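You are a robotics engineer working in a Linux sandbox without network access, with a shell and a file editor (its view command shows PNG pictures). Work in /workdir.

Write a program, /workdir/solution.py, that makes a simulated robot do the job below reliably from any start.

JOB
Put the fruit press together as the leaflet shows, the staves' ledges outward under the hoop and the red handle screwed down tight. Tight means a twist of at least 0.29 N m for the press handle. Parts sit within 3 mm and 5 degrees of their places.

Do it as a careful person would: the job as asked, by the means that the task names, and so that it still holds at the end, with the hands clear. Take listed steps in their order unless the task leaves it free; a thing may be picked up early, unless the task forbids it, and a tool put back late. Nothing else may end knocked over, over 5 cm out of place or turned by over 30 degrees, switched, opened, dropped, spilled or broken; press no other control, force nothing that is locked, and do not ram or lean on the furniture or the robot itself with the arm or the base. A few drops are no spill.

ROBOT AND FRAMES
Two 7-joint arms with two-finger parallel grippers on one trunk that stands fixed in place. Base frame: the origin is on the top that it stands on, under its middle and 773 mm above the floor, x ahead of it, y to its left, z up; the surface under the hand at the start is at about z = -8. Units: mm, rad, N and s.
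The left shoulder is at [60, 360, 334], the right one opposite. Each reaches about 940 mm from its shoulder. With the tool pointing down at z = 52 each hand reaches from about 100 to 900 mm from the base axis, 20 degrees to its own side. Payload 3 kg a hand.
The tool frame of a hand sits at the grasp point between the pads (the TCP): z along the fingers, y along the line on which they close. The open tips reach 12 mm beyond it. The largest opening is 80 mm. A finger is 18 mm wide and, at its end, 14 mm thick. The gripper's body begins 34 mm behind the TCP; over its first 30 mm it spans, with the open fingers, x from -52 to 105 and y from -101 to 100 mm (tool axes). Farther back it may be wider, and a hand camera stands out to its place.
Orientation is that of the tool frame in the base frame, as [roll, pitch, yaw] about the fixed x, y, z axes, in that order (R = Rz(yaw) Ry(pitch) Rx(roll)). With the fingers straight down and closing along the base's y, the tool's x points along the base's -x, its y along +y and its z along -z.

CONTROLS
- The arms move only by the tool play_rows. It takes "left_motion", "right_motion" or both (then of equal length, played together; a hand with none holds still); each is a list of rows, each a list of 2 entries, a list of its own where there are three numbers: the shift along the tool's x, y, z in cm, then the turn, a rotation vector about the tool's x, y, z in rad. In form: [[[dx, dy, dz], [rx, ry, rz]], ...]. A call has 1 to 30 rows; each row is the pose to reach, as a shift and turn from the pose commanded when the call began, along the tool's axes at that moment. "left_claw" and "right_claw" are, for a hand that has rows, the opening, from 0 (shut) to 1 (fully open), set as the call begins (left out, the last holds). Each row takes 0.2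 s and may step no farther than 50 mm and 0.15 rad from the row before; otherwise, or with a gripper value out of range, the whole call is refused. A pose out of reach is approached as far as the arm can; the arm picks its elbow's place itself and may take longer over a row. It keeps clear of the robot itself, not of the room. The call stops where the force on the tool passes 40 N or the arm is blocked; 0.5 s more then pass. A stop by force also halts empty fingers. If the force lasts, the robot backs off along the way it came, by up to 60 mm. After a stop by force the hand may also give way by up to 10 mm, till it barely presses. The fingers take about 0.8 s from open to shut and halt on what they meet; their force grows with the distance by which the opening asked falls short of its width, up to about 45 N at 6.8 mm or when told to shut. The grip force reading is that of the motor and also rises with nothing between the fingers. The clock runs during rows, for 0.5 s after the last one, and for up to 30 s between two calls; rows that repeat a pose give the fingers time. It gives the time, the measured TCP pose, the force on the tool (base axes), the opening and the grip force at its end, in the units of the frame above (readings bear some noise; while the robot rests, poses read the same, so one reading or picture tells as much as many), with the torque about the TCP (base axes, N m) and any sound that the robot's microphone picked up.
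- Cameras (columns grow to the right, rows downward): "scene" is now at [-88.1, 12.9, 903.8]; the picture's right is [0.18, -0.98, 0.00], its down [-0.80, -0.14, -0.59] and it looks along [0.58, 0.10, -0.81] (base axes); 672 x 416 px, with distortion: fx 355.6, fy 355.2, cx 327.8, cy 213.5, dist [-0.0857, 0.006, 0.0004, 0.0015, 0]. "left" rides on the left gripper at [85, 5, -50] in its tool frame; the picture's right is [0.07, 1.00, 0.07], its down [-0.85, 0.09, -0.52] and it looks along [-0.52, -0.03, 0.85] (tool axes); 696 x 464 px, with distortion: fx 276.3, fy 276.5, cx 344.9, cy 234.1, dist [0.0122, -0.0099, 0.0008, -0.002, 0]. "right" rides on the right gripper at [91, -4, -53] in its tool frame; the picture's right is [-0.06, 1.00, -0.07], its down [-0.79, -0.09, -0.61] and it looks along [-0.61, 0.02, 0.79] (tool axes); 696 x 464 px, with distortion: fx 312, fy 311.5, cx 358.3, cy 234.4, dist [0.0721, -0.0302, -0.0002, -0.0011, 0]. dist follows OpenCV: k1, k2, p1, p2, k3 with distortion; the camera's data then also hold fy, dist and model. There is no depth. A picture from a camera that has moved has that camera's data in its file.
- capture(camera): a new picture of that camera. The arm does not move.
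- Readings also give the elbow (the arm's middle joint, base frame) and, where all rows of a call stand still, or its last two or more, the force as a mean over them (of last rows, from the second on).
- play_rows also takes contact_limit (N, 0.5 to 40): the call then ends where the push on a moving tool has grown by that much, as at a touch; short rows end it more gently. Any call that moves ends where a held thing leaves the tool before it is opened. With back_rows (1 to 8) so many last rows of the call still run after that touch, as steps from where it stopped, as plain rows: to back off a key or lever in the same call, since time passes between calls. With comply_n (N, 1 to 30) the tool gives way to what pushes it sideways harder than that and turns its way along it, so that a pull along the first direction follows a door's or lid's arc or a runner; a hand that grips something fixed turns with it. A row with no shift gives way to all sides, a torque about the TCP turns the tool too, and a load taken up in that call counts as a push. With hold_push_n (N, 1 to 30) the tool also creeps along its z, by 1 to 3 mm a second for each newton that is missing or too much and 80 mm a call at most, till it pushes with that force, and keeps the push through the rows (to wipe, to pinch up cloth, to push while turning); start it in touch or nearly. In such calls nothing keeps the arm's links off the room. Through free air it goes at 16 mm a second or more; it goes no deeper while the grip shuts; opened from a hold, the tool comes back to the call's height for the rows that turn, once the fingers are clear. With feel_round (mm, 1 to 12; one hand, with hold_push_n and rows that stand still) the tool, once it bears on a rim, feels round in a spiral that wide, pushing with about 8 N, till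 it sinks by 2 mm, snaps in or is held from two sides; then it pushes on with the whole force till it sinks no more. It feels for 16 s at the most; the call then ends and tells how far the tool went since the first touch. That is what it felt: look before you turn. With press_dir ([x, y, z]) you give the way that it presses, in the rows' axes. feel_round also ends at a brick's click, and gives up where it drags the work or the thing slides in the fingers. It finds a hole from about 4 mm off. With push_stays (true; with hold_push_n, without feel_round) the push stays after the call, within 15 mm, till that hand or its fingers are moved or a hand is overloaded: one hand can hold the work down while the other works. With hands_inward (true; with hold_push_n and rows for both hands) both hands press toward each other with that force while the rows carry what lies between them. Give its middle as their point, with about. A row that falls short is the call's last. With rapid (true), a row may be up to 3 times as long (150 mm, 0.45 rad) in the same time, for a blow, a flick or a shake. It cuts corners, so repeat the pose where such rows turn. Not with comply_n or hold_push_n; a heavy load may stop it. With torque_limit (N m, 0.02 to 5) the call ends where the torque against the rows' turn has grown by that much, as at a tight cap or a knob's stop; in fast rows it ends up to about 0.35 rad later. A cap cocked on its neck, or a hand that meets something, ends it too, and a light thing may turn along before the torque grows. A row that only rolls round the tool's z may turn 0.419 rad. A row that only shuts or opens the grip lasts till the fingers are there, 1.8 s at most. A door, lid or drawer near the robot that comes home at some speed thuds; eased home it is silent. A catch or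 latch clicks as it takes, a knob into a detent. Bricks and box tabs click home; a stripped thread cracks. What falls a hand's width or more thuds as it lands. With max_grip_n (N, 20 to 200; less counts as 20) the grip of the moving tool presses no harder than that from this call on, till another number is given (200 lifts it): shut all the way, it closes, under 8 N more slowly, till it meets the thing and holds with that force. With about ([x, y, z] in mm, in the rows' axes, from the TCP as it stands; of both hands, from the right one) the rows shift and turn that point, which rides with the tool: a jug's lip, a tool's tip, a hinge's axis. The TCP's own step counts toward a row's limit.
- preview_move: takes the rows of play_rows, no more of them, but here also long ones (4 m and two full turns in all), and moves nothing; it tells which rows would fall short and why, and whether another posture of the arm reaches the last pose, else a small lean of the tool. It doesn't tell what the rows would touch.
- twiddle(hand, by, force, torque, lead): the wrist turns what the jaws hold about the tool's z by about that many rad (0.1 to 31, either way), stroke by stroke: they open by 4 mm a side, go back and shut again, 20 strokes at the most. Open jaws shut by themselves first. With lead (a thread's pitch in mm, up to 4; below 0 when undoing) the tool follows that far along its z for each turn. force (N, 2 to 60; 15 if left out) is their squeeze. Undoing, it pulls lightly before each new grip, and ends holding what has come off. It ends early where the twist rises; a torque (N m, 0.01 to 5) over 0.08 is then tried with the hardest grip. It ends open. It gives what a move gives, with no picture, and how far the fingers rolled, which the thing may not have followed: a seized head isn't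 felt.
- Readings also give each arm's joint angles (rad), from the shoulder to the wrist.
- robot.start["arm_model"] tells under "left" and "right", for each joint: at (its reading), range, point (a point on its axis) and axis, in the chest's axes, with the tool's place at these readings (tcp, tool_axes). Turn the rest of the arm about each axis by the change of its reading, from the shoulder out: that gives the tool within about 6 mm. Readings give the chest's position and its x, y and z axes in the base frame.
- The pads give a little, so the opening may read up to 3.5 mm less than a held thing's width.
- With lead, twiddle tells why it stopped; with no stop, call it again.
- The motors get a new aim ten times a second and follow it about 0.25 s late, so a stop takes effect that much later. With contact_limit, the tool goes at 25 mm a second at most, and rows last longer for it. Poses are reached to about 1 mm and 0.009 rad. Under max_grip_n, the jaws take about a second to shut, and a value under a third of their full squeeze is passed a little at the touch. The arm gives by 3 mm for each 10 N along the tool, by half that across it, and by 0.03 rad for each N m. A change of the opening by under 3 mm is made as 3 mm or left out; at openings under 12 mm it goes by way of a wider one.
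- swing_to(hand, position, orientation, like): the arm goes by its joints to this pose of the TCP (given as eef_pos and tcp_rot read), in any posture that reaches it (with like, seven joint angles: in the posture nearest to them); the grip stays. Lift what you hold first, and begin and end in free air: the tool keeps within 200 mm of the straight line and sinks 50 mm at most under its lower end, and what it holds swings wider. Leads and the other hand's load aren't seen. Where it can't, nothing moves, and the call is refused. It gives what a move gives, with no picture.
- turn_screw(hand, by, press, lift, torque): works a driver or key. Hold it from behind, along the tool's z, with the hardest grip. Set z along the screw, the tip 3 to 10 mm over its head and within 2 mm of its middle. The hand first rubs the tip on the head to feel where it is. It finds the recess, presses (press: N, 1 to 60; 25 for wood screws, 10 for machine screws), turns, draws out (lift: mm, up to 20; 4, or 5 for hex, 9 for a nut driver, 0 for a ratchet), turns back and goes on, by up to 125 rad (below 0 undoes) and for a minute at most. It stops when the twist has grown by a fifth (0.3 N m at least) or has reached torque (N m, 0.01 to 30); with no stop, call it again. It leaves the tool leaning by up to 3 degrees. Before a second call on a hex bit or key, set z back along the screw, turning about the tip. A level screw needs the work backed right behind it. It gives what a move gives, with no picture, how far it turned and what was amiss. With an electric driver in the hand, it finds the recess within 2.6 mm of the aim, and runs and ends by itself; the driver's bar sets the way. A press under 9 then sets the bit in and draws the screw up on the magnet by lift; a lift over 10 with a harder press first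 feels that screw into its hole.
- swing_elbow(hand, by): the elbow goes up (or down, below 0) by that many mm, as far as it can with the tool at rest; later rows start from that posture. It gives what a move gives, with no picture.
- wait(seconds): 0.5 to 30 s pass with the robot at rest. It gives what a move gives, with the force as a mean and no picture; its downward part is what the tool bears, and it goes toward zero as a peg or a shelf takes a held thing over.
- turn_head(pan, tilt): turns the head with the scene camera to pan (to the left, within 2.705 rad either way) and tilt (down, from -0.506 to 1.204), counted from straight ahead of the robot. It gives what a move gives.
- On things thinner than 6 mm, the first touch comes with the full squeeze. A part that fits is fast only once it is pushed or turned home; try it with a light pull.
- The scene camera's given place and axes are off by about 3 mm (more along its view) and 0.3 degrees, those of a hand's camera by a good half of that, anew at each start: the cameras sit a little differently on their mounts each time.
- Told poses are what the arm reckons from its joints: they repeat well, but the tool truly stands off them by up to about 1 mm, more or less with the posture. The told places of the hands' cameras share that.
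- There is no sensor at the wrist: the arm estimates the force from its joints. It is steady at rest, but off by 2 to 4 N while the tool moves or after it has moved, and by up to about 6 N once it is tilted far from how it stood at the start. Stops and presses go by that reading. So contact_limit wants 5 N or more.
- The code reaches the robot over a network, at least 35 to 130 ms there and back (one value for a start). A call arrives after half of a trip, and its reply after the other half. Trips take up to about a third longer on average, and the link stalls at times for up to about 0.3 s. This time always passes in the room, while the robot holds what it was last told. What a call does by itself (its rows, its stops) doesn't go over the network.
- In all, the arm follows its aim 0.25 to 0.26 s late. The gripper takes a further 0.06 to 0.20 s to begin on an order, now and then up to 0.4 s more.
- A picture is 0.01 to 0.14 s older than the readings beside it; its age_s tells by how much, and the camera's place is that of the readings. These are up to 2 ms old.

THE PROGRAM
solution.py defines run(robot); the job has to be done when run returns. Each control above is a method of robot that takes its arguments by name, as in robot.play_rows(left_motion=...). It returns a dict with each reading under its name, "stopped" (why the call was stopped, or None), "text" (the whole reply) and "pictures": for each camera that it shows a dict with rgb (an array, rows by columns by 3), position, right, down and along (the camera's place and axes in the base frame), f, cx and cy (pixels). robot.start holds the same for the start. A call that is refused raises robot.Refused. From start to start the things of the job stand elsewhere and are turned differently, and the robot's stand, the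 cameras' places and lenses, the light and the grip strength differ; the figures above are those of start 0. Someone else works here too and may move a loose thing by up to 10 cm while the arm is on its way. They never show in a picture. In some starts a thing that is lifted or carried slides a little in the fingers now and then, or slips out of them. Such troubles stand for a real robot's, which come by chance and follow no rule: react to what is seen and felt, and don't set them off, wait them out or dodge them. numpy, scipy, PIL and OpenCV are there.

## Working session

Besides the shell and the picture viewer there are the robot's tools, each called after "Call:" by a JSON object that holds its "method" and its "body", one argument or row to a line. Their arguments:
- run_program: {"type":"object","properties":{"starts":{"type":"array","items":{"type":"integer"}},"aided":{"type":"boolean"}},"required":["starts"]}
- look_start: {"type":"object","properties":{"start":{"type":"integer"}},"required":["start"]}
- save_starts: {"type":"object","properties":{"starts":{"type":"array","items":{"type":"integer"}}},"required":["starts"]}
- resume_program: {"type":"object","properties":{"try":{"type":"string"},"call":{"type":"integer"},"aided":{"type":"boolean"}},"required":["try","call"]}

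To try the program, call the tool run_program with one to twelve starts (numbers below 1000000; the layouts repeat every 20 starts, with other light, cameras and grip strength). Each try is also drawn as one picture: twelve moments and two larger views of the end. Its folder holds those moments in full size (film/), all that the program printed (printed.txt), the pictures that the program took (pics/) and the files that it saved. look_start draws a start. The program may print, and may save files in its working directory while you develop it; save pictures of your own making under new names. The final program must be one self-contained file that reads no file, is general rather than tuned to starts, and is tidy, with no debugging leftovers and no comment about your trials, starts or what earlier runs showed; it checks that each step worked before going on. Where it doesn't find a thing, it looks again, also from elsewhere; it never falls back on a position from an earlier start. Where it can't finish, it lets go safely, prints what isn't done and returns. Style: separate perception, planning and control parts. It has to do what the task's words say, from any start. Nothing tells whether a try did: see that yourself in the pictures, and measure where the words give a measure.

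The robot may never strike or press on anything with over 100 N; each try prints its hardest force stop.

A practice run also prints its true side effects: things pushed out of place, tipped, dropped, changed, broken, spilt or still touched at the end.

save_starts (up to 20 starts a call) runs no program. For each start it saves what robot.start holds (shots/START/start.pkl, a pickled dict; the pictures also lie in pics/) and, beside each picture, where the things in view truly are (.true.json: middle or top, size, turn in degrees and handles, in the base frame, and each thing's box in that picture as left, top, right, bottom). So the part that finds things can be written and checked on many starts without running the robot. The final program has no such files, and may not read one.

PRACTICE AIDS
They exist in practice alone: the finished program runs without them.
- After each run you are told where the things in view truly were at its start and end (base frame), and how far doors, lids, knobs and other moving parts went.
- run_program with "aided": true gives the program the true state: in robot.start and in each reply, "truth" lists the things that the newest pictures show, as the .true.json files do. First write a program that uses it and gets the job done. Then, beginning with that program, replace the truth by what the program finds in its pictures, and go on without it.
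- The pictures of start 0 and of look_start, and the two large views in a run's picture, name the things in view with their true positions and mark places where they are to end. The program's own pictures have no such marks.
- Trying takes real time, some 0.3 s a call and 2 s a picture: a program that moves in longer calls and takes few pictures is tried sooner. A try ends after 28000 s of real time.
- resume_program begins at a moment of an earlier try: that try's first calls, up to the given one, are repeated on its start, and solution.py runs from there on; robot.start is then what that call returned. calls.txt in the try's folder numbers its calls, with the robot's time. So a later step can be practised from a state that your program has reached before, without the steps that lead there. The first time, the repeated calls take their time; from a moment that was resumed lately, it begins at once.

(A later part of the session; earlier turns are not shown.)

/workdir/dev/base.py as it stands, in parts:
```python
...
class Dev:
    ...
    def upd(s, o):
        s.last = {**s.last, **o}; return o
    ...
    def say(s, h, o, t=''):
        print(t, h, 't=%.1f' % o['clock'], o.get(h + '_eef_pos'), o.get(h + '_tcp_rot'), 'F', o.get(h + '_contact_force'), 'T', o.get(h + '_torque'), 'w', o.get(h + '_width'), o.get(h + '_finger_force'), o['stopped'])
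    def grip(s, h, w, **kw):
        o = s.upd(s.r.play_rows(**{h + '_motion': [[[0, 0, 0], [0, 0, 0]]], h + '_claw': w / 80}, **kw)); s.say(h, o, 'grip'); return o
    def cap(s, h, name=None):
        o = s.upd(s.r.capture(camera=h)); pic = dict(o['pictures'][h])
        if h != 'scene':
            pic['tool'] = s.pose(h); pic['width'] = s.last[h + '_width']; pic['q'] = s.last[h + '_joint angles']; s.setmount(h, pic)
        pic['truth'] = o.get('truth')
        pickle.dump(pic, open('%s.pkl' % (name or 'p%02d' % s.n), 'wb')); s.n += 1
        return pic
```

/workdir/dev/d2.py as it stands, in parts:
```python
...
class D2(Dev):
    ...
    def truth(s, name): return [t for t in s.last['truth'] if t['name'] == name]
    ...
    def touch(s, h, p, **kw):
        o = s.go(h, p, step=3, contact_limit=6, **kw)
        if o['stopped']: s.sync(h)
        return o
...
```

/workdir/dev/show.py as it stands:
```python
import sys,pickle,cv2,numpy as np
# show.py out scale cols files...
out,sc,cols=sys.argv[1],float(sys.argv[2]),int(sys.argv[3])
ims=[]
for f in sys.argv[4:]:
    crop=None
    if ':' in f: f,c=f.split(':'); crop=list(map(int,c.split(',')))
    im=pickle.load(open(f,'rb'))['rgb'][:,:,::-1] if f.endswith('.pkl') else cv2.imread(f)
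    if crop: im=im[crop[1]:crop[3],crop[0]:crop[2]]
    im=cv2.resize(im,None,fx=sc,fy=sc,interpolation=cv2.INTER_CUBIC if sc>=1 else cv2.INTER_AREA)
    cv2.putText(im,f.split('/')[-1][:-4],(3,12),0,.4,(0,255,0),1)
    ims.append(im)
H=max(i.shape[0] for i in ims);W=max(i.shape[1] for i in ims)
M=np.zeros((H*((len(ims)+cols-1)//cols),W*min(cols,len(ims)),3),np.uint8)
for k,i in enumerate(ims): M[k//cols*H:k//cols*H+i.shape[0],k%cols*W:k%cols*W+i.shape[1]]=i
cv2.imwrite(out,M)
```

Call:
{"method": "resume_program", "body": {
  "try": "006_start0",
  "call": 18,
  "aided": true
}}

```text
start 0: the program ran to its end; ended at 133 s after 81 calls; force stops 0; side effects: press handle is still touched; picture: runs/007_start0/film.png
truly, at the start (base frame, mm): fruit press pan middle [571.0, 49.0, 67.0], turned 111.0 degrees; press drain plate middle [552.0, 426.0, 28.0], turned -160.0 degrees; press stave middle [409.0, -303.0, 41.0], turned 84.0 degrees; press stave middle [400.0, -226.0, 41.0], turned 93.0 degrees; press stave middle [399.0, -159.0, 41.0], turned 81.0 degrees; press stave middle [477.0, -318.0, 41.0], turned 88.0 degrees; press stave middle [512.0, -237.0, 41.0], turned 86.0 degrees; press stave middle [468.0, -151.0, 41.0], turned 107.0 degrees; press stave middle [556.0, -312.0, 41.0], turned 102.0 degrees; press stave middle [586.0, -241.0, 41.0], turned 92.0 degrees; press stave middle [551.0, -154.0, 41.0], turned 95.0 degrees; press stave middle [661.0, -226.0, 41.0], turned 101.0 degrees; press hoop middle [376.0, 427.0, 6.0], turned -153.0 degrees; pressing plate middle [527.0, 293.0, 13.0], turned 2.0 degrees; round press block middle [666.0, 306.0, 6.0], turned -122.0 degrees; round press block middle [537.0, 525.0,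 3.0], turned -147.0 degrees
truly, at the end (base frame, mm): fruit press pan middle [571.0, 49.0, 67.0], turned 111.0 degrees; press drain plate middle [565.0, 47.0, 33.0], turned 161.0 degrees; press stave middle [409.0, -303.0, 41.0], turned 84.0 degrees; press stave middle [400.0, -226.0, 41.0], turned 93.0 degrees; press stave middle [399.0, -159.0, 41.0], turned 81.0 degrees; press stave middle [477.0, -318.0, 41.0], turned 88.0 degrees; press stave middle [512.0, -237.0, 41.0], turned 86.0 degrees; press stave middle [468.0, -151.0, 41.0], turned 107.0 degrees; press stave middle [556.0, -312.0, 41.0], turned 102.0 degrees; press stave middle [586.0, -241.0, 41.0], turned 92.0 degrees; press stave middle [551.0, -154.0, 41.0], turned 95.0 degrees; press stave middle [661.0, -226.0, 41.0], turned 101.0 degrees; press hoop middle [376.0, 426.0, 6.0], turned -152.0 degrees; pressing plate middle [566.0, 47.0, 76.0], turned -37.0 degrees; round press block middle [565.0, 47.0, 96.0], turned -162.0 degrees; round press block middle [564.0, 47.0, 109.0], turned -125.0 degrees
4.07 -0.59] F [0.0, -0.3, -0.4] 25.9 45.0 114.8 stopped in row 7 (left hand): the force on the tool changed by as much as was asked; the commanded pose now lies on the row's line, as far along as the tool got ['stopped in row 7 (left hand)'] []
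go [565.6  47.3 129. ] err [ 0.   0.  -0.1] [0. 0. 1.] F [-0.4, 0.4, -0.5] 49.9 0.0 116.2 None ['left_mean force', 'right_mean force'] []
go [565.42  47.67 200.  ] err [-1.42  0.43 -0.1 ] [-1.86 -0.72  0.  ] F [0.4, 0.7, -0.8] 49.9 0.0 117.2 None [] []
[{'name': 'fruit press pan', 'centre': [571.0, 49.0, 67.0], 'size': [164.0, 175.0, 150.0], 'yaw': 111.0, 'tilt': 0, 'foot_top_z': [-8.0, 142.0]}, {'name': 'press drain plate', 'centre': [565.0, 47.0, 33.0], 'size': [75.0, 75.0, 58.0], 'yaw': 161.0, 'tilt': 0, 'foot_top_z': [4.0, 62.0]}, {'name': 'pressing plate', 'centre': [566.0, 47.0, 76.0], 'size': [84.0, 84.0, 28.0], 'yaw': -37.0, 'tilt': 0, 'foot_top_z': [62.0, 90.0]}, {'name': 'round press block', 'centre': [565.0, 47.0, 96.0], 'size': [47.0, 47.0, 13.0], 'yaw': -162.0, 'tilt': 0, 'foot_top_z': [90.0, 103.0]}, {'name': 'round press block', 'centre': [564.0, 47.0, 109.0], 'size': [47.0, 47.0, 13.0], 'yaw': -125.0, 'tilt': 0, 'foot_top_z': [103.0, 116.0]}]
go [565.42 247.67 200.  ] err [-1.12  1.43 -0.2 ] [-4.09 -0.51  0.  ] F [-0.6, 0.0, -1.4] 49.9 0.1 118.9 None [] []
go [637.5 521.  110. ] err [-1.4  1.4  0.2] [-6.43 -3.33  0.58] F [1.1, 1.0, -1.0] 44.9 0.0 121.3 None [] []
   q [-0.244, 0.471, -0.031, 2.039, 0.035, 0.63, -0.251]
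go [637.5 521.   40. ] err [-0.1  1.1 -0.1] [ 1.64 -0.92  0.59] F [-0.5, -0.7, 0.4] 44.9 0.1 122.3 None [] []
go [637.5 521.   15. ] err [-0.1  0.5  0.6] [ 1.74 -2.92  0.6 ] F [-0.6, 0.7, 0.1] 44.9 0.1 123.7 None [] []
go [637.5 521.   15. ] err [-0.3  0.5  0.5] [ 1.64 -0.92  0.59] F [-0.5, 1.2, -0.1] 25.5 45.5 124.9 None ['left_mean force', 'right_mean force'] []
go [637.5 521.  230. ] err [-1.7  0.8  0.3] [ 3.64 -0.82  0.59] F [0.7, 1.0, -1.8] 25.5 45.0 126.7 None [] []
go [565.42  47.67 230.  ] err [-1.22 -0.67 -0.2 ] [ 1.1  -5.57  2.41] F [-0.1, -0.1, -1.9] 25.5 45.1 129.7 None [] []
   q [0.206, 0.265, 0.367, 2.021, -0.127, 0.873, -0.555]
go [565.42  47.67 178.  ] err [-0.92 -0.07 -0.5 ] [-2.41 -4.81  6.41] F [-0.8, 0.0, -1.6] 25.5 44.6 130.7 None [] []
go [565.42  47.67 162.  ] err [-0.82  0.53 -0.6 ] [-0.55 -4.07  4.41] F [0.3, 0.4, 0.2] 25.5 45.7 131.6 None [] []
go [565.42  47.67 150.  ] err [-0.42 -0.27  0.6 ] [-2.62 -7.03  4.42] F [1.6, -2.5, 0.5] 25.5 45.1 133.1 None [] []
```

```bash
cd /workdir; R=$(ls -d runs/* | tail -1); echo $R; grep -v "   q" $R/printed.txt | cut -c1-400 | sed "s/\['left_mean.*//"; tail -3 $R/calls.txt; python3 dev/show.py v/a.png 1.1 5 $R/{plate,b1,b2,w,h}_pre.pkl:170,100,530,464 $R/{plate,b1,b2,w,h}_hov.pkl:170,100,530,464 $R/{plate,b1,b2,w}_done.pkl:170,0,530,364 $R/h_on.pkl:170,100,530,464
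```

```text
runs/007_start0
go [527. 293. 110.] err [-0.4  0.3 -1.3] [ 1.96  6.91 -0.59] F [-0.2, 0.2, -0.7] 50.0 0.1 28.1 None [] []
go [527. 293.  51.] err [-0.2  1.  -0.5] [1.48 1.47 1.41] F [-0.2, -0.3, -1.3] 50.0 0.0 29.1 None [] []
go [527. 293.  26.] err [ 0.1  1.2 -1.3] [1.48 1.47 1.41] F [1.0, 0.5, -0.4] 50.0 0.1 30.5 None [] []
go [527. 293.  26.] err [ 0.1  1.2 -1.1] [1.48 1.47 1.41] F [0.9, 0.7, -0.2] 32.3 45.1 31.5 None 
go [527. 293. 230.] err [-0.2 -0.1 -0.1] [1.96 2.35 1.41] F [0.2, 0.9, -0.3] 32.3 45.1 33.5 None [] []
go [565.42  47.67 230.  ] err [ 0.38 -0.47 -2.1 ] [ 2.44 -0.76  2.41] F [1.0, 0.4, -1.9] 32.3 45.1 35.5 None [] []
go [565.42  47.67 189.  ] err [-0.02  0.03 -2.2 ] [1.71 1.11 4.41] F [0.5, 1.8, -1.0] 32.3 45.0 36.5 None [] []
go [565.42  47.67 173.  ] err [-0.02 -0.17 -2.1 ] [3.58 1.83 2.41] F [0.5, 2.6, -0.1] 32.3 44.5 37.5 None [] []
go [565.42  47.67 161.  ] err [ 0.38  0.43 -2.3 ] [5.01 3.67 4.41] F [0.4, 0.3, -1.2] 32.3 44.9 38.9 None [] []
go [565.42  47.67 109.  ] err [ 0.38  0.53 -1.8 ] [3.14 2.94 4.41] F [-0.3, -0.1, 2.6] 32.3 45.0 43.0 None [] []
go [565.42  47.67 109.  ] err [ 0.28  0.53 -1.8 ] [3.14 2.94 4.41] F [0.1, -0.2, 1.5] 50.3 0.0 44.2 None 
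go [565.42  47.67 200.  ] err [ 0.38  0.53 -2.3 ] [3.14 2.94 4.41] F [0.1, 0.6, -1.2] 50.3 0.1 45.4 None [] []
[{'name': 'fruit press pan', 'centre': [571.0, 49.0, 67.0], 'size': [164.0, 175.0, 150.0], 'yaw': 111.0, 'tilt': 0, 'foot_top_z': [-8.0, 142.0]}, {'name': 'press drain plate', 'centre': [565.0, 47.0, 33.0], 'size': [75.0, 75.0, 58.0], 'yaw': 161.0, 'tilt': 0, 'foot_top_z': [4.0, 62.0]}, {'name': 'pressing plate', 'centre': [566.0, 47.0, 76.0], 'size': [84.0, 84.0, 28.0], 'yaw': -38.0, 'tilt': 0, '
go [565.42 247.67 200.  ] err [-0.22  0.33 -1.4 ] [0.92 3.14 2.41] F [0.3, 0.1, 1.3] 50.3 0.1 47.3 None [] []
go [666. 306. 110.] err [ 0.2  0.5 -0.9] [1.47 6.03 4.41] F [0.8, 0.6, -0.5] 70.3 0.1 49.0 None [] []
go [666.  306.   37.5] err [-0.1  0.7 -1.3] [2.27 3.32 1.41] F [-0.4, 0.1, -0.2] 70.3 0.0 50.1 None [] []
go [666.  306.   12.5] err [-0.3  0.9 -1.3] [0.52 4.27 1.41] F [0.9, 0.4, -0.8] 70.3 0.1 51.5 None [] []
go [666.  306.   12.5] err [-0.4  0.7 -1.2] [0.52 4.27 1.41] F [1.0, 0.3, -0.7] 45.6 45.0 53.2 None 
go [666. 306. 230.] err [ 0.2 -0.1 -0.9] [1.   5.15 1.41] F [-1.0, 0.4, -1.4] 45.6 44.8 55.0 None [] []
go [565.42  47.67 230.  ] err [ 0.08 -0.57 -1.6 ] [0.56 4.07 0.41] F [0.2, 0.4, -0.5] 45.6 45.2 57.0 None [] []
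go [565.42  47.67 175.5 ] err [ 0.08  0.13 -2.6 ] [-1.31  3.35  2.41] F [1.4, 0.7, -1.4] 45.6 44.7 58.0 None [] []
go [565.42  47.67 159.5 ] err [ 0.38  0.13 -2.3 ] [-1.31  3.35  2.41] F [1.3, 0.4, 0.1] 45.6 44.8 58.9 None [] []
go [565.42  47.67 147.5 ] err [ 0.38  0.43 -2.3 ] [-1.31  3.35  2.41] F [0.6, 0.5, 0.6] 45.6 45.1 60.3 None [] []
go [565.42  47.67 109.  ] err [ 0.28  0.43 -1.6 ] [5.94 4.03 2.41] F [0.8, 0.7, 0.2] 45.6 45.1 63.5 None [] []
go [565.42  47.67 109.  ] err [ 0.18  0.43 -1.6 ] [5.58 4.96 2.42] F [0.3, 0.6, -1.0] 69.7 0.1 64.7 None 
go [565.42  47.67 200.  ] err [ 0.38  0.03 -1.1 ] [5.94 4.03 2.41] F [-0.2, 1.7, -0.5] 69.7 0.1 65.9 None [] []
[{'name': 'fruit press pan', 'centre': [571.0, 49.0, 67.0], 'size': [164.0, 175.0, 150.0], 'yaw': 111.0, 'tilt': 0, 'foot_top_z': [-8.0, 142.0]}, {'name': 'press drain plate', 'centre': [565.0, 47.0, 33.0], 'size': [75.0, 75.0, 58.0], 'yaw': 161.0, 'tilt': 0, 'foot_top_z': [4.0, 62.0]}, {'name': 'pressing plate', 'centre': [566.0, 47.0, 76.0], 'size': [84.0, 84.0, 28.0], 'yaw': -38.0, 'tilt': 0, '
go [565.42 247.67 200.  ] err [-0.32  0.53 -1.4 ] [3.35 5.16 2.42] F [0.2, -0.7, 0.1] 69.7 0.0 67.8 None [] []
go [537. 525. 110.] err [-0.6  0.7 -0.1] [5.   3.6  0.42] F [0.2, 0.0, -0.4] 69.7 0.1 70.3 None [] []
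go [537.  525.   35.5] err [-0.6  0.7  0.4] [6.99 3.61 2.42] F [-0.5, 0.9, -0.6] 69.7 0.0 71.3 None [] []
go [537.  525.   10.5] err [-0.7  1.   0.8] [7.   1.61 2.41] F [1.4, 0.4, 1.1] 69.7 0.6 72.7 None [] []
go [537.  525.   10.5] err [-0.5  0.6  0.1] [5.   1.6  2.41] F [0.2, 0.4, 0.1] 45.6 44.6 74.4 None 
go [537. 525. 230.] err [-0.1 -0.1  0.8] [5.   1.6  2.41] F [-0.7, 0.3, -0.7] 45.6 44.9 76.4 None [] []
go [565.42  47.67 230.  ] err [ 0.68 -0.37 -1.8 ] [ 5.95  4.01 -2.59] F [1.0, 0.6, 0.0] 45.6 44.7 79.4 None [] []
go [565.42  47.67 175.5 ] err [ 0.08  0.43 -1.8 ] [ 4.09  3.29 -2.59] F [0.6, 0.4, -1.7] 45.6 44.3 80.4 None [] []
go [565.42  47.67 159.5 ] err [-0.12  0.13 -2.  ] [ 3.37  5.16 -2.58] F [0.1, 0.2, -0.5] 45.6 44.7 81.3 None [] []
go [565.42  47.67 147.5 ] err [-0.02  0.63  3.4 ] [ 5.23  5.88 -2.58] F [-0.3, -0.3, 1.3] 45.6 44.7 82.8 stopped in row 4 (left hand): the force on the tool changed by as much as was asked; the commanded pose now lies on the row's line, as far along as the tool got ['stopped in row 4 (left hand)'] []
FEEL left t=91.3 [564.1, 47.4, 116.6] [3.133, 0.002, 1.944] F [3.2, 1.2, 0.1] T [-0.12, 0.44, 0.02] w 45.6 44.0 stopped in row 5 (left hand): it sank and bears again, or is held from two sides; the commanded pose is now the measured one
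{'left_mean force': [-0.21, -0.39, 4.86], 'right_mean force': [0.28, 0.0, -0.95], 'the left tool went since the first touch': [-1.4, -0.8, -1.5], 'stopped in row 5 (left hand)': 'it sank and bears again, or is held from two sides; the commanded pose is now the measured one'}
go [564.1  47.4 113.5] err [ 0.1 -0.1  3.1] [0. 0. 0.] F [1.8, 0.9, 0.5] 45.6 44.6 92.6 stopped in row 2 (left hand): the force on the tool changed by as much as was asked; the commanded pose now lies on the row's line, as far along as the tool got ['stopped in row 2 (left hand)'] []
go [564.2  47.3 116.6] err [ 0.   0.  -0.1] [0. 0. 0.] F [1.9, 0.8, -0.6] 69.6 0.1 94.0 None 
go [565.42  47.67 200.  ] err [-0.42  0.23  0.4 ] [0. 0. 0.] F [0.2, 1.4, -0.6] 69.6 0.1 95.2 None [] []
[{'name': 'fruit press pan', 'centre': [571.0, 49.0, 67.0], 'size': [164.0, 175.0, 150.0], 'yaw': 111.0, 'tilt': 0, 'foot_top_z': [-8.0, 142.0]}, {'name': 'press drain plate', 'centre': [565.0, 47.0, 33.0], 'size': [75.0, 75.0, 58.0], 'yaw': 161.0, 'tilt': 0, 'foot_top_z': [4.0, 62.0]}, {'name': 'pressing plate', 'centre': [566.0, 47.0, 76.0], 'size': [84.0, 84.0, 28.0], 'yaw': -37.0, 'tilt': 0, '
go [565.42 247.67 200.  ] err [-0.02 -0.07 -0.5 ] [0. 0. 0.] F [-1.0, -0.9, -0.5] 69.6 0.0 97.7 None [] []
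go [442.3 309.  110. ] err [ 0.  -0.6  0.1] [-0.36  0.19  2.41] F [0.2, 0.4, -0.3] 49.6 0.0 99.3 None [] []
go [442.3 309.   37.5] err [-0.6 -0.5 -0.1] [0.6  1.95 0.41] F [0.4, 0.0, -0.6] 49.6 0.0 101.0 None [] []
go [442.3 309.   12.5] err [-0.1 -0.1 -0.5] [0.6  1.95 0.41] F [-0.2, -0.1, 0.1] 49.6 0.0 102.4 None [] []
go [442.3 309.   12.5] err [-0.1 -0.2 -0.1] [0.6  1.95 0.41] F [-0.4, -0.3, 0.7] 26.0 45.2 103.6 None 
go [442.3 309.  230. ] err [-0.7  0.3  0.5] [0.6  1.95 0.41] F [0.1, 0.8, 0.3] 25.9 45.3 105.4 None [] []
go [565.42  47.67 230.  ] err [-0.72  0.83  0.  ] [-1.3   3.35  0.41] F [-0.6, 0.6, 0.0] 25.9 44.8 108.4 None [] []
go [565.42  47.67 175.5 ] err [-0.32  0.83 -0.2 ] [ 0.56  4.07 -0.59] F [0.8, 0.3, -0.5] 25.9 45.4 109.5 None [] []
go [565.42  47.67 159.5 ] err [-0.82  0.43 -0.1 ] [0.56 4.07 0.41] F [0.8, -0.1, -0.9] 25.9 45.1 111.2 None [] []
go [565.42  47.67 147.5 ] err [ 0.08 -0.17  0.5 ] [0.56 4.07 0.41] F [-1.1, -1.2, -0.3] 25.9 45.1 112.6 None [] []
go [565.42  47.67 126.5 ] err [ 0.18 -0.37  2.5 ] [ 0.56  4.07 -0.59] F [0.0, -0.3, -0.4] 25.9 45.0 114.8 stopped in row 7 (left hand): the force on the tool changed by as much as was asked; the commanded pose now lies on the row's line, as far along as the tool got ['stopped in row 7 (left hand)'] []
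go [565.6  47.3 129. ] err [ 0.   0.  -0.1] [0. 0. 1.] F [-0.4, 0.4, -0.5] 49.9 0.0 116.2 None 
go [565.42  47.67 200.  ] err [-1.42  0.43 -0.1 ] [-1.86 -0.72  0.  ] F [0.4, 0.7, -0.8] 49.9 0.0 117.2 None [] []
[{'name': 'fruit press pan', 'centre': [571.0, 49.0, 67.0], 'size': [164.0, 175.0, 150.0], 'yaw': 111.0, 'tilt': 0, 'foot_top_z': [-8.0, 142.0]}, {'name': 'press drain plate', 'centre': [565.0, 47.0, 33.0], 'size': [75.0, 75.0, 58.0], 'yaw': 161.0, 'tilt': 0, 'foot_top_z': [4.0, 62.0]}, {'name': 'pressing plate', 'centre': [566.0, 47.0, 76.0], 'size': [84.0, 84.0, 28.0], 'yaw': -37.0, 'tilt': 0, '
go [565.42 247.67 200.  ] err [-1.12  1.43 -0.2 ] [-4.09 -0.51  0.  ] F [-0.6, 0.0, -1.4] 49.9 0.1 118.9 None [] []
go [637.5 521.  110. ] err [-1.4  1.4  0.2] [-6.43 -3.33  0.58] F [1.1, 1.0, -1.0] 44.9 0.0 121.3 None [] []
go [637.5 521.   40. ] err [-0.1  1.1 -0.1] [ 1.64 -0.92  0.59] F [-0.5, -0.7, 0.4] 44.9 0.1 122.3 None [] []
go [637.5 521.   15. ] err [-0.1  0.5  0.6] [ 1.74 -2.92  0.6 ] F [-0.6, 0.7, 0.1] 44.9 0.1 123.7 None [] []
go [637.5 521.   15. ] err [-0.3  0.5  0.5] [ 1.64 -0.92  0.59] F [-0.5, 1.2, -0.1] 25.5 45.5 124.9 None 
go [637.5 521.  230. ] err [-1.7  0.8  0.3] [ 3.64 -0.82  0.59] F [0.7, 1.0, -1.8] 25.5 45.0 126.7 None [] []
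go [565.42  47.67 230.  ] err [-1.22 -0.67 -0.2 ] [ 1.1  -5.57  2.41] F [-0.1, -0.1, -1.9] 25.5 45.1 129.7 None [] []
go [565.42  47.67 178.  ] err [-0.92 -0.07 -0.5 ] [-2.41 -4.81  6.41] F [-0.8, 0.0, -1.6] 25.5 44.6 130.7 None [] []
go [565.42  47.67 162.  ] err [-0.82  0.53 -0.6 ] [-0.55 -4.07  4.41] F [0.3, 0.4, 0.2] 25.5 45.7 131.6 None [] []
go [565.42  47.67 150.  ] err [-0.42 -0.27  0.6 ] [-2.62 -7.03  4.42] F [1.6, -2.5, 0.5] 25.5 45.1 133.1 None [] []
97 131.6 s play_rows
98 133.1 s play_rows
99 133.2 s capture
```

View /workdir/v/a.png

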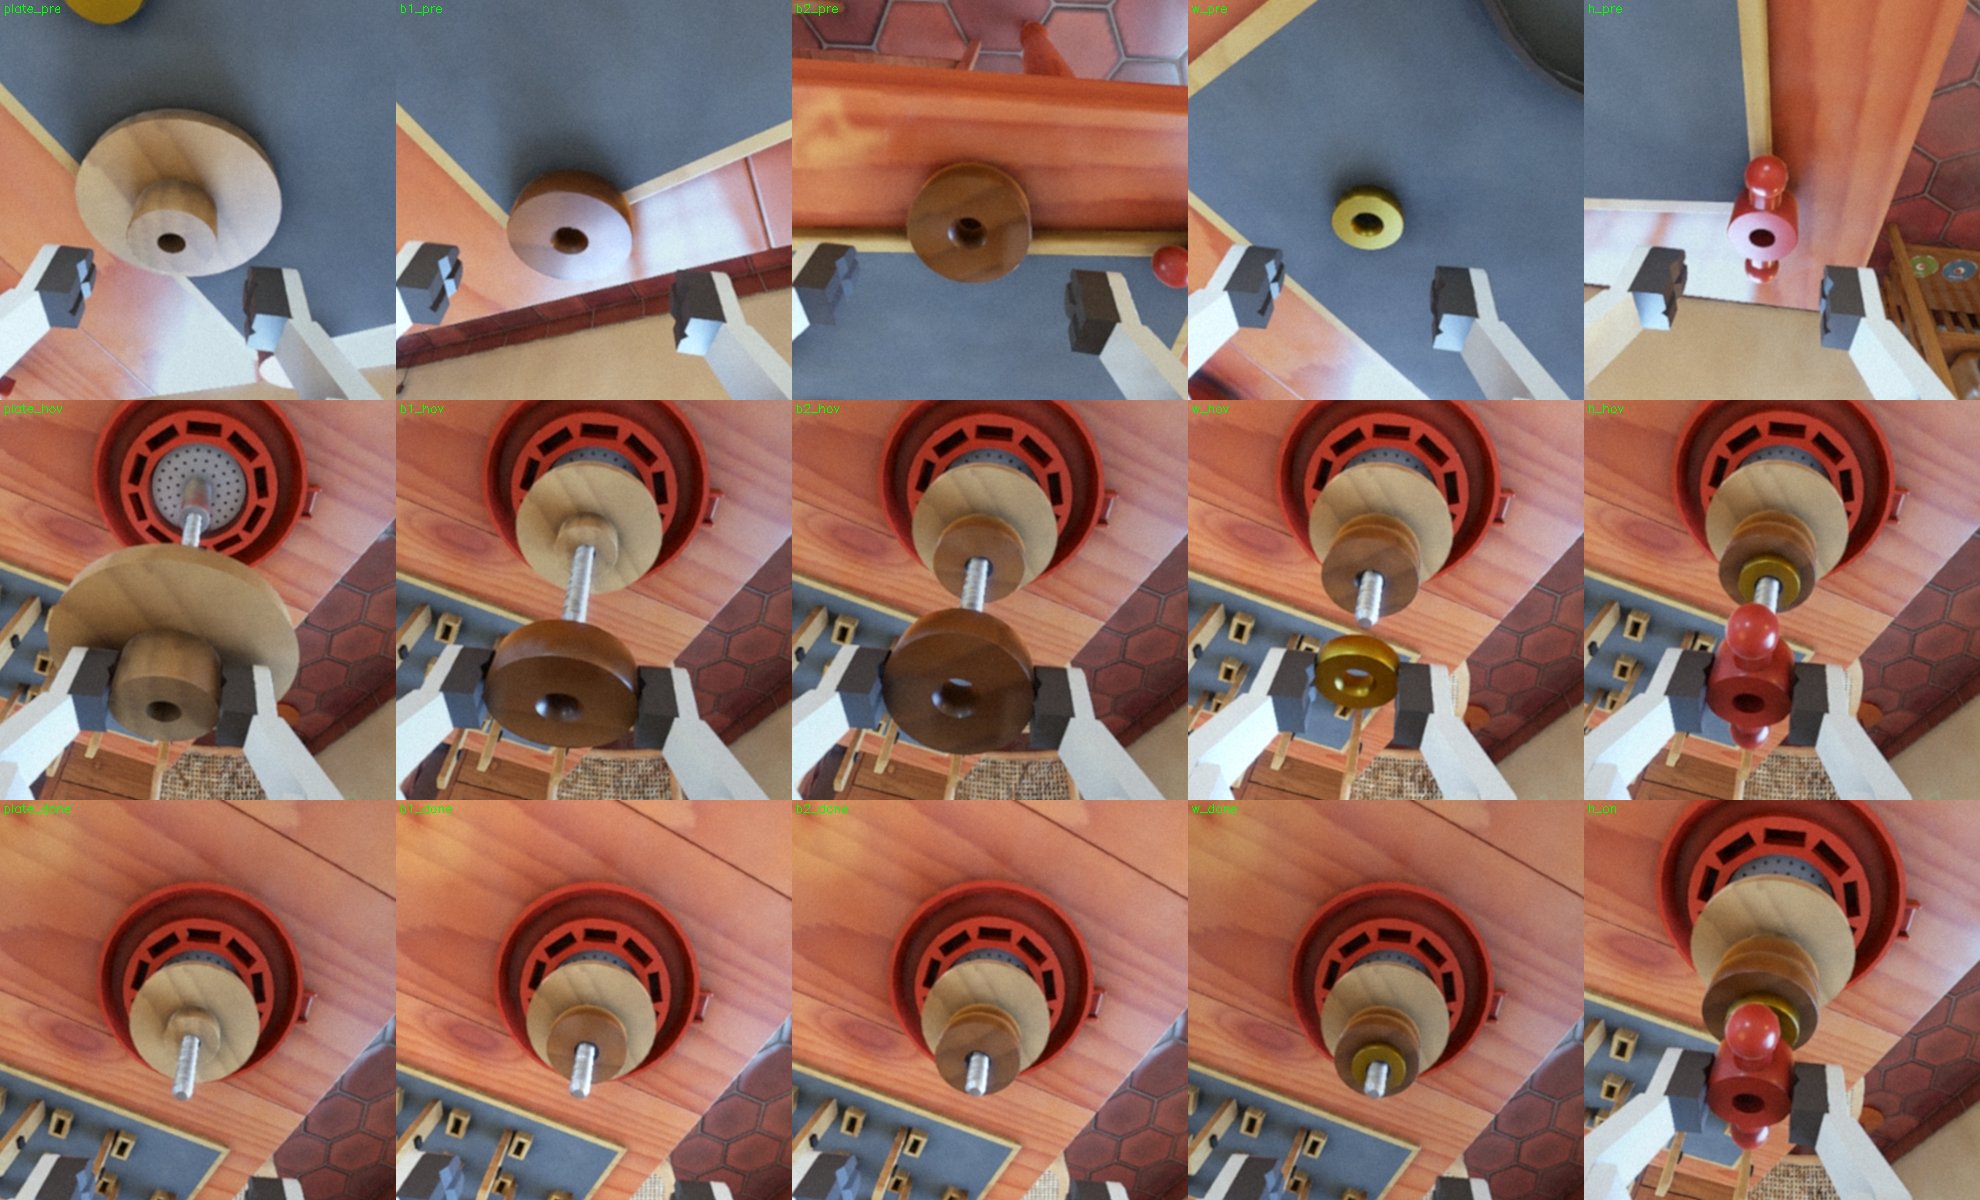

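```bash
cd /workdir; cat > dev/e6.py <<'EOF'
def run(robot):
    d = D2(robot); h = 'left'; C = np.array([565.42, 47.67, 0]); Z = np.array([0, 0, 1.])
    d.touch(h, d.cmd[h][0] - 20 * Z)
    def roll(by, n, **kw):
        o = d.upd(robot.play_rows(left_motion=[[[0, 0, 0], [0, 0, by * k / n]] for k in range(1, n + 1)], **kw)); d.say(h, o, 'roll %.2f' % by)
        print('     ', {k: v for k, v in o.items() if k not in robot.start and 'joints' not in k and k != 'truth' and k not in KEYS}); return o
    KEYS = set(d.last)
    roll(-1.57, 8, hold_push_n=5)
    for k in range(22):
        o = roll(np.pi, 16, hold_push_n=5, torque_limit=.2)
        if o['stopped']: break
        d.grip(h, 80); roll(-np.pi, 8); d.grip(h, 0)
    d.cap(h, 'a'); print(d.truth('fruit press pan'))
    o = d.upd(robot.wait(seconds=1)); d.say(h, o)
EOF
cat dev/base.py dev/d2.py dev/e6.py > solution.py
```

```text
(no output)
```

Call:
{"method": "resume_program", "body": {
  "try": "007_start0",
  "call": 98,
  "aided": true
}}

```text
start 0: the program ran to its end; ended at 140 s after 5 calls; force stops 0; side effects: press handle is still touched; picture: runs/008_start0/film.png
truly, at the start (base frame, mm): fruit press pan middle [571.0, 49.0, 67.0], turned 111.0 degrees; press drain plate middle [552.0, 426.0, 28.0], turned -160.0 degrees; press stave middle [409.0, -303.0, 41.0], turned 84.0 degrees; press stave middle [400.0, -226.0, 41.0], turned 93.0 degrees; press stave middle [399.0, -159.0, 41.0], turned 81.0 degrees; press stave middle [477.0, -318.0, 41.0], turned 88.0 degrees; press stave middle [512.0, -237.0, 41.0], turned 86.0 degrees; press stave middle [468.0, -151.0, 41.0], turned 107.0 degrees; press stave middle [556.0, -312.0, 41.0], turned 102.0 degrees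; press stave middle [586.0, -241.0, 41.0], turned 92.0 degrees; press stave middle [551.0, -154.0, 41.0], turned 95.0 degrees; press stave middle [661.0, -226.0, 41.0], turned 101.0 degrees; press hoop middle [376.0, 427.0, 6.0], turned -153.0 degrees; pressing plate middle [527.0, 293.0, 13.0], turned 2.0 degrees; round press block middle [666.0, 306.0, 6.0], turned -122.0 degrees; round press block middle [537.0, 525.0, 3.0], turned -147.0 degrees
truly, at the end (base frame, mm): fruit press pan middle [567.0, 54.0, 67.0], turned 160.0 degrees; press drain plate middle [566.0, 48.0, 33.0], turned -149.0 degrees; press stave middle [409.0, -303.0, 41.0], turned 84.0 degrees; press stave middle [400.0, -226.0, 41.0], turned 93.0 degrees; press stave middle [399.0, -159.0, 41.0], turned 81.0 degrees; press stave middle [477.0, -318.0, 41.0], turned 88.0 degrees; press stave middle [512.0, -237.0, 41.0], turned 86.0 degrees; press stave middle [468.0, -151.0, 41.0], turned 107.0 degrees; press stave middle [556.0, -312.0, 41.0], turned 102.0 degrees; press stave middle [586.0, -241.0, 41.0], turned 92.0 degrees; press stave middle [551.0, -154.0, 41.0], turned 95.0 degrees; press stave middle [661.0, -226.0, 41.0], turned 101.0 degrees; press hoop middle [376.0, 426.0, 6.0], turned -152.0 degrees; pressing plate middle [566.0, 49.0, 76.0], turned 13.0 degrees; round press block middle [566.0, 49.0, 96.0], turned -111.0 degrees; round press block middle [565.0, 48.0, 109.0], turned -75.0 degrees
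go [565.1  47.1 130.3] err [ 0.3 -0.2 15.4] [ 1.49  1.66 -0.  ] F [1.8, -3.3, -0.5] 25.5 44.8 134.3 stopped in row 3 (left hand): the force on the tool changed by as much as was asked; the commanded pose now lies on the row's line, as far along as the tool got ['stopped in row 3 (left hand)'] []
roll -1.57 left t=136.6 [565.6, 48.3, 144.9] [3.141, 0.002, -2.791] F [0.6, -0.7, 2.4] T [-0.05, 0.15, -0.75] w 25.5 45.0 None
      {}
roll 3.14 left t=138.2 [565.6, 48.3, 144.8] [3.142, 0.004, 3.006] F [-0.7, 0.2, 0.2] T [0.05, 0.18, 0.0] w 25.3 45.7 stopped in row 4 (left hand): the torque grew by the amount asked; the commanded pose is now the measured one
      {'stopped in row 4 (left hand)': 'the torque grew by the amount asked; the commanded pose is now the measured one'}
[{'name': 'fruit press pan', 'centre': [567.0, 54.0, 67.0], 'size': [164.0, 175.0, 150.0], 'yaw': 160.0, 'tilt': 0, 'foot_top_z': [-8.0, 142.0]}]
 left t=139.9 [565.6, 48.3, 144.8] [3.142, 0.004, 3.006] F [-0.6, 0.6, -0.4] T [0.05, 0.18, 0.01] w 25.3 45.2 None
```

```bash
cd /workdir; R=$(ls -d runs/* | tail -1); echo $R; grep -v "   q" $R/printed.txt | grep -v '^ *{}' | cut -c1-400 | sed "s/\['left_mean.*//"; tail -3 $R/calls.txt
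```

```text
runs/008_start0
go [565.1  47.1 130.3] err [ 0.3 -0.2 15.4] [ 1.49  1.66 -0.  ] F [1.8, -3.3, -0.5] 25.5 44.8 134.3 stopped in row 3 (left hand): the force on the tool changed by as much as was asked; the commanded pose now lies on the row's line, as far along as the tool got ['stopped in row 3 (left hand)'] []
roll -1.57 left t=136.6 [565.6, 48.3, 144.9] [3.141, 0.002, -2.791] F [0.6, -0.7, 2.4] T [-0.05, 0.15, -0.75] w 25.5 45.0 None
roll 3.14 left t=138.2 [565.6, 48.3, 144.8] [3.142, 0.004, 3.006] F [-0.7, 0.2, 0.2] T [0.05, 0.18, 0.0] w 25.3 45.7 stopped in row 4 (left hand): the torque grew by the amount asked; the commanded pose is now the measured one
      {'stopped in row 4 (left hand)': 'the torque grew by the amount asked; the commanded pose is now the measured one'}
[{'name': 'fruit press pan', 'centre': [567.0, 54.0, 67.0], 'size': [164.0, 175.0, 150.0], 'yaw': 160.0, 'tilt': 0, 'foot_top_z': [-8.0, 142.0]}]
 left t=139.9 [565.6, 48.3, 144.8] [3.142, 0.004, 3.006] F [-0.6, 0.6, -0.4] T [0.05, 0.18, 0.01] w 25.3 45.2 None
101 138.2 s play_rows
102 138.3 s capture
103 139.9 s wait
```

```bash
cd /workdir; python3 - <<'EOF'
s=open('dev/e6.py').read()
s=s.replace("    roll(-1.57, 8, hold_push_n=5)\n","    roll(.78, 5, hold_push_n=5, torque_limit=.2); roll(.79, 5, hold_push_n=5, torque_limit=.2); d.grip(h, 80); roll(-np.pi, 8); d.grip(h, 0)\n").replace("range(22)","range(12)")
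open('dev/e6.py','w').write(s)
EOF
cat dev/base.py dev/d2.py dev/e6.py > solution.py
```

```text
(no output)
```

Call:
{"method": "resume_program", "body": {
  "try": "007_start0",
  "call": 98,
  "aided": true
}}

```text
start 0: the program ran to its end; ended at 146 s after 9 calls; force stops 0; side effects: press handle is still touched; picture: runs/009_start0/film.png
truly, at the start (base frame, mm): fruit press pan middle [571.0, 49.0, 67.0], turned 111.0 degrees; press drain plate middle [552.0, 426.0, 28.0], turned -160.0 degrees; press stave middle [409.0, -303.0, 41.0], turned 84.0 degrees; press stave middle [400.0, -226.0, 41.0], turned 93.0 degrees; press stave middle [399.0, -159.0, 41.0], turned 81.0 degrees; press stave middle [477.0, -318.0, 41.0], turned 88.0 degrees; press stave middle [512.0, -237.0, 41.0], turned 86.0 degrees; press stave middle [468.0, -151.0, 41.0], turned 107.0 degrees; press stave middle [556.0, -312.0, 41.0], turned 102.0 degrees; press stave middle [586.0, -241.0, 41.0], turned 92.0 degrees; press stave middle [551.0, -154.0, 41.0], turned 95.0 degrees; press stave middle [661.0, -226.0, 41.0], turned 101.0 degrees; press hoop middle [376.0, 427.0, 6.0], turned -153.0 degrees; pressing plate middle [527.0, 293.0, 13.0], turned 2.0 degrees; round press block middle [666.0, 306.0, 6.0], turned -122.0 degrees; round press block middle [537.0, 525.0, 3.0], turned -147.0 degrees
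truly, at the end (base frame, mm): fruit press pan middle [571.0, 49.0, 67.0], turned 111.0 degrees; press drain plate middle [565.0, 47.0, 33.0], turned 161.0 degrees; press stave middle [409.0, -303.0, 41.0], turned 84.0 degrees; press stave middle [400.0, -226.0, 41.0], turned 93.0 degrees; press stave middle [399.0, -159.0, 41.0], turned 81.0 degrees; press stave middle [477.0, -318.0, 41.0], turned 88.0 degrees; press stave middle [512.0, -237.0, 41.0], turned 86.0 degrees; press stave middle [468.0, -151.0, 41.0], turned 107.0 degrees; press stave middle [556.0, -312.0, 41.0], turned 102.0 degrees; press stave middle [586.0, -241.0, 41.0], turned 92.0 degrees; press stave middle [551.0, -154.0, 41.0], turned 95.0 degrees; press stave middle [661.0, -226.0, 41.0], turned 101.0 degrees; press hoop middle [376.0, 426.0, 6.0], turned -152.0 degrees; pressing plate middle [566.0, 47.0, 76.0], turned -37.0 degrees; round press block middle [565.0, 47.0, 96.0], turned -162.0 degrees; round press block middle [564.0, 47.0, 109.0], turned -125.0 degrees
go [565.1  47.1 130.3] err [ 0.3 -0.2 15.4] [ 1.49  1.66 -0.  ] F [1.8, -3.3, -0.5] 25.5 44.8 134.3 stopped in row 3 (left hand): the force on the tool changed by as much as was asked; the commanded pose now lies on the row's line, as far along as the tool got ['stopped in row 3 (left hand)'] []
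roll 0.78 left t=135.3 [565.4, 46.9, 145.7] [3.138, 0.003, 1.906] F [0.9, -1.3, 0.9] T [-0.08, 0.23, 0.05] w 25.5 45.3 stopped in row 2 (left hand): the torque grew by the amount asked; the commanded pose is now the measured one
      {'stopped in row 2 (left hand)': 'the torque grew by the amount asked; the commanded pose is now the measured one'}
roll 0.79 left t=136.9 [565.0, 46.9, 145.6] [3.138, 0.004, 1.107] F [-2.8, 1.4, 5.2] T [-0.07, 0.1, -0.06] w 25.5 45.1 None
      {}
grip left t=138.7 [565.0, 47.0, 145.5] [3.138, 0.004, 1.107] F [-0.5, 0.6, 0.1] T [-0.1, 0.08, -0.1] w 80.0 0.1 None
roll -3.14 left t=140.9 [565.4, 46.7, 143.5] [-3.136, 0.003, -2.025] F [0.2, 0.3, 0.3] T [-0.07, 0.11, -0.03] w 80.0 0.0 None
      {}
grip left t=142.4 [564.8, 47.0, 143.2] [-3.138, 0.005, -2.03] F [-1.8, 1.4, 1.2] T [-0.11, 0.29, -0.01] w 25.6 44.8 None
roll 3.14 left t=144.1 [564.6, 47.2, 143.1] [-3.138, 0.002, -2.691] F [1.1, 0.6, 0.6] T [-0.11, 0.28, -0.11] w 25.6 45.1 stopped in row 4 (left hand): the torque grew by the amount asked; the commanded pose is now the measured one
      {'stopped in row 4 (left hand)': 'the torque grew by the amount asked; the commanded pose is now the measured one'}
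[{'name': 'fruit press pan', 'centre': [571.0, 49.0, 67.0], 'size': [164.0, 175.0, 150.0], 'yaw': 111.0, 'tilt': 0, 'foot_top_z': [-8.0, 142.0]}]
 left t=145.8 [564.6, 47.2, 143.1] [-3.138, 0.002, -2.691] F [1.4, 0.7, 0.4] T [-0.11, 0.29, -0.12] w 25.6 44.9 None
```

```bash
cd /workdir; R=$(ls -d runs/* | tail -1); echo $R; grep -v "   q" $R/printed.txt | grep -v '^ *{}' | cut -c1-250 | sed "s/\['left_mean.*//"; tail -3 $R/calls.txt
```

```text
runs/009_start0
go [565.1  47.1 130.3] err [ 0.3 -0.2 15.4] [ 1.49  1.66 -0.  ] F [1.8, -3.3, -0.5] 25.5 44.8 134.3 stopped in row 3 (left hand): the force on the tool changed by as much as was asked; the commanded pose now lies on the row's line, as far along as th
roll 0.78 left t=135.3 [565.4, 46.9, 145.7] [3.138, 0.003, 1.906] F [0.9, -1.3, 0.9] T [-0.08, 0.23, 0.05] w 25.5 45.3 stopped in row 2 (left hand): the torque grew by the amount asked; the commanded pose is now the measured one
      {'stopped in row 2 (left hand)': 'the torque grew by the amount asked; the commanded pose is now the measured one'}
roll 0.79 left t=136.9 [565.0, 46.9, 145.6] [3.138, 0.004, 1.107] F [-2.8, 1.4, 5.2] T [-0.07, 0.1, -0.06] w 25.5 45.1 None
grip left t=138.7 [565.0, 47.0, 145.5] [3.138, 0.004, 1.107] F [-0.5, 0.6, 0.1] T [-0.1, 0.08, -0.1] w 80.0 0.1 None
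roll -3.14 left t=140.9 [565.4, 46.7, 143.5] [-3.136, 0.003, -2.025] F [0.2, 0.3, 0.3] T [-0.07, 0.11, -0.03] w 80.0 0.0 None
grip left t=142.4 [564.8, 47.0, 143.2] [-3.138, 0.005, -2.03] F [-1.8, 1.4, 1.2] T [-0.11, 0.29, -0.01] w 25.6 44.8 None
roll 3.14 left t=144.1 [564.6, 47.2, 143.1] [-3.138, 0.002, -2.691] F [1.1, 0.6, 0.6] T [-0.11, 0.28, -0.11] w 25.6 45.1 stopped in row 4 (left hand): the torque grew by the amount asked; the commanded pose is now the measured one
      {'stopped in row 4 (left hand)': 'the torque grew by the amount asked; the commanded pose is now the measured one'}
[{'name': 'fruit press pan', 'centre': [571.0, 49.0, 67.0], 'size': [164.0, 175.0, 150.0], 'yaw': 111.0, 'tilt': 0, 'foot_top_z': [-8.0, 142.0]}]
 left t=145.8 [564.6, 47.2, 143.1] [-3.138, 0.002, -2.691] F [1.4, 0.7, 0.4] T [-0.11, 0.29, -0.12] w 25.6 44.9 None
105 144.1 s play_rows
106 144.2 s capture
107 145.8 s wait
```

```bash
cd /workdir; cat > dev/e6.py <<'EOF'
def run(robot):
    d = D2(robot); h = 'left'; C = np.array([565.42, 47.67, 0]); Z = np.array([0, 0, 1.])
    d.touch(h, d.cmd[h][0] - 20 * Z)
    def roll(by, n, dz=0, **kw):
        o = d.upd(robot.play_rows(left_motion=[[[0, 0, dz * k / n / 10], [0, 0, by * k / n]] for k in range(1, n + 1)], **kw)); d.say(h, o, 'roll %.2f' % by)
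        x = {k: v for k, v in o.items() if k not in robot.start and 'joints' not in k and k != 'truth' and k not in KEYS and 'stopped' not in k}
        if x: print(x)
        return o
    KEYS = set(d.last)
    d.cap(h, 'a0')
    roll(.78, 4, .2); roll(.79, 4, .2)
    done = False
    for k in range(12):
        d.grip(h, 80); roll(-np.pi, 8); d.grip(h, 0)
        for j in range(4):
            o = roll(np.pi / 4, 4, .2, torque_limit=.5)
            if o['stopped'] or o['left_torque'][2] > .45: done = True; break
        if done: break
    d.cap(h, 'a1'); print(d.truth('fruit press pan'))
    for k in range(10): roll(.03, 2)
    d.cap(h, 'a2'); print(d.truth('fruit press pan'))
    d.grip(h, 80)
    o = d.upd(robot.wait(seconds=1)); d.say(h, o)
    d.cap(h, 'a3')
EOF
cat dev/base.py dev/d2.py dev/e6.py > solution.py
```

```text
(no output)
```

Call:
{"method": "resume_program", "body": {
  "try": "007_start0",
  "call": 98,
  "aided": true
}}

```text
start 0: the program ran to its end; ended at 248 s after 81 calls; force stops 0; side effects: none; picture: runs/010_start0/film.png
truly, at the start (base frame, mm): fruit press pan middle [571.0, 49.0, 67.0], turned 111.0 degrees; press drain plate middle [552.0, 426.0, 28.0], turned -160.0 degrees; press stave middle [409.0, -303.0, 41.0], turned 84.0 degrees; press stave middle [400.0, -226.0, 41.0], turned 93.0 degrees; press stave middle [399.0, -159.0, 41.0], turned 81.0 degrees; press stave middle [477.0, -318.0, 41.0], turned 88.0 degrees; press stave middle [512.0, -237.0, 41.0], turned 86.0 degrees; press stave middle [468.0, -151.0, 41.0], turned 107.0 degrees; press stave middle [556.0, -312.0, 41.0], turned 102.0 degrees; press stave middle [586.0, -241.0, 41.0], turned 92.0 degrees; press stave middle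 [551.0, -154.0, 41.0], turned 95.0 degrees; press stave middle [661.0, -226.0, 41.0], turned 101.0 degrees; press hoop middle [376.0, 427.0, 6.0], turned -153.0 degrees; pressing plate middle [527.0, 293.0, 13.0], turned 2.0 degrees; round press block middle [666.0, 306.0, 6.0], turned -122.0 degrees; round press block middle [537.0, 525.0, 3.0], turned -147.0 degrees
truly, at the end (base frame, mm): fruit press pan middle [570.0, 49.0, 67.0], turned 110.0 degrees; press drain plate middle [565.0, 47.0, 33.0], turned 161.0 degrees; press stave middle [409.0, -303.0, 41.0], turned 84.0 degrees; press stave middle [400.0, -226.0, 41.0], turned 93.0 degrees; press stave middle [399.0, -159.0, 41.0], turned 81.0 degrees; press stave middle [477.0, -318.0, 41.0], turned 88.0 degrees; press stave middle [512.0, -237.0, 41.0], turned 86.0 degrees; press stave middle [468.0, -151.0, 41.0], turned 107.0 degrees; press stave middle [556.0, -312.0, 41.0], turned 102.0 degrees; press stave middle [586.0, -241.0, 41.0], turned 92.0 degrees; press stave middle [551.0, -154.0, 41.0], turned 95.0 degrees; press stave middle [661.0, -226.0, 41.0], turned 101.0 degrees; press hoop middle [376.0, 426.0, 6.0], turned -152.0 degrees; pressing plate middle [566.0, 47.0, 75.0], turned -38.0 degrees; round press block middle [565.0, 47.0, 96.0], turned -162.0 degrees; round press block middle [564.0, 47.0, 109.0], turned -125.0 degrees
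 0.13, -0.12] w 79.6 0.1 None
roll -3.14 left t=228.1 [565.3, 48.7, 139.1] [-3.14, 0.0, -2.761] F [-0.6, -0.1, -0.6] T [-0.13, 0.06, 0.08] w 79.6 0.0 None
grip left t=229.5 [565.2, 47.2, 138.8] [3.142, 0.002, -2.766] F [1.0, -3.4, -0.9] T [0.11, 0.07, 0.1] w 25.6 45.1 None
roll 0.79 left t=230.9 [565.2, 47.1, 138.7] [-3.14, 0.001, 2.731] F [1.8, -2.2, 0.1] T [0.14, 0.29, 0.07] w 25.6 44.8 None
roll 0.79 left t=232.3 [565.1, 47.1, 138.5] [-3.14, 0.001, 1.946] F [0.5, -2.0, -1.4] T [-0.08, 0.35, 0.07] w 25.6 44.8 None
roll 0.79 left t=234.3 [565.2, 47.7, 138.4] [3.138, 0.0, 1.259] F [1.4, -1.7, -0.7] T [-0.16, 0.14, -0.11] w 25.1 44.3 stopped in row 4 (left hand): the torque grew by the amount asked; the commanded pose is now the measured one
[{'name': 'fruit press pan', 'centre': [570.0, 49.0, 67.0], 'size': [164.0, 175.0, 150.0], 'yaw': 110.0, 'tilt': 0, 'foot_top_z': [-8.0, 142.0]}]
roll 0.03 left t=235.4 [565.0, 47.9, 138.3] [-3.141, 0.002, 1.256] F [-3.2, -2.3, 0.6] T [-0.16, 0.02, 0.39] w 25.0 45.5 None
roll 0.03 left t=236.4 [565.1, 48.3, 138.3] [3.14, 0.003, 1.222] F [0.6, -2.6, 0.4] T [0.03, 0.3, 0.25] w 25.2 45.3 None
roll 0.03 left t=237.4 [565.5, 48.4, 138.5] [3.14, 0.005, 1.196] F [0.7, -0.8, 0.0] T [0.01, 0.48, 0.22] w 25.2 44.8 None
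roll 0.03 left t=238.4 [565.7, 48.6, 138.5] [3.14, 0.004, 1.165] F [-0.1, 1.4, 0.1] T [-0.13, 0.32, 0.31] w 25.3 44.9 None
roll 0.03 left t=239.5 [565.7, 48.6, 138.4] [3.138, -0.002, 1.134] F [0.1, 1.5, -1.3] T [-0.17, 0.07, 0.38] w 25.3 45.0 None
roll 0.03 left t=240.5 [565.7, 48.6, 138.4] [3.14, 0.0, 1.099] F [1.0, 1.2, -0.7] T [-0.26, 0.08, 0.21] w 25.2 45.2 None
roll 0.03 left t=241.5 [565.9, 48.7, 138.4] [3.141, 0.0, 1.073] F [0.9, 2.4, -0.1] T [-0.09, 0.51, 0.14] w 25.2 44.9 None
roll 0.03 left t=242.5 [565.9, 48.7, 138.5] [3.141, 0.0, 1.042] F [-1.6, 2.3, 1.4] T [-0.12, 0.43, 0.04] w 25.0 44.9 None
roll 0.03 left t=243.5 [565.9, 49.0, 138.5] [-3.141, 0.0, 1.014] F [0.4, -0.2, -0.2] T [-0.08, 0.4, 0.37] w 25.2 45.4 None
roll 0.03 left t=244.5 [565.7, 48.8, 138.5] [3.141, 0.0, 0.986] F [-0.2, -0.3, -0.8] T [-0.11, 0.37, 0.58] w 25.3 45.3 None
[{'name': 'fruit press pan', 'centre': [570.0, 49.0, 67.0], 'size': [164.0, 175.0, 150.0], 'yaw': 110.0, 'tilt': 0, 'foot_top_z': [-8.0, 142.0]}]
grip left t=246.1 [565.7, 48.8, 138.5] [3.141, 0.0, 0.969] F [0.1, 0.3, -0.7] T [-0.16, 0.23, 0.03] w 80.0 0.0 None
 left t=247.7 [565.8, 48.8, 138.5] [3.141, 0.0, 0.969] F [0.3, 0.3, -0.8] T [-0.16, 0.24, 0.03] w 80.0 0.1 None
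```

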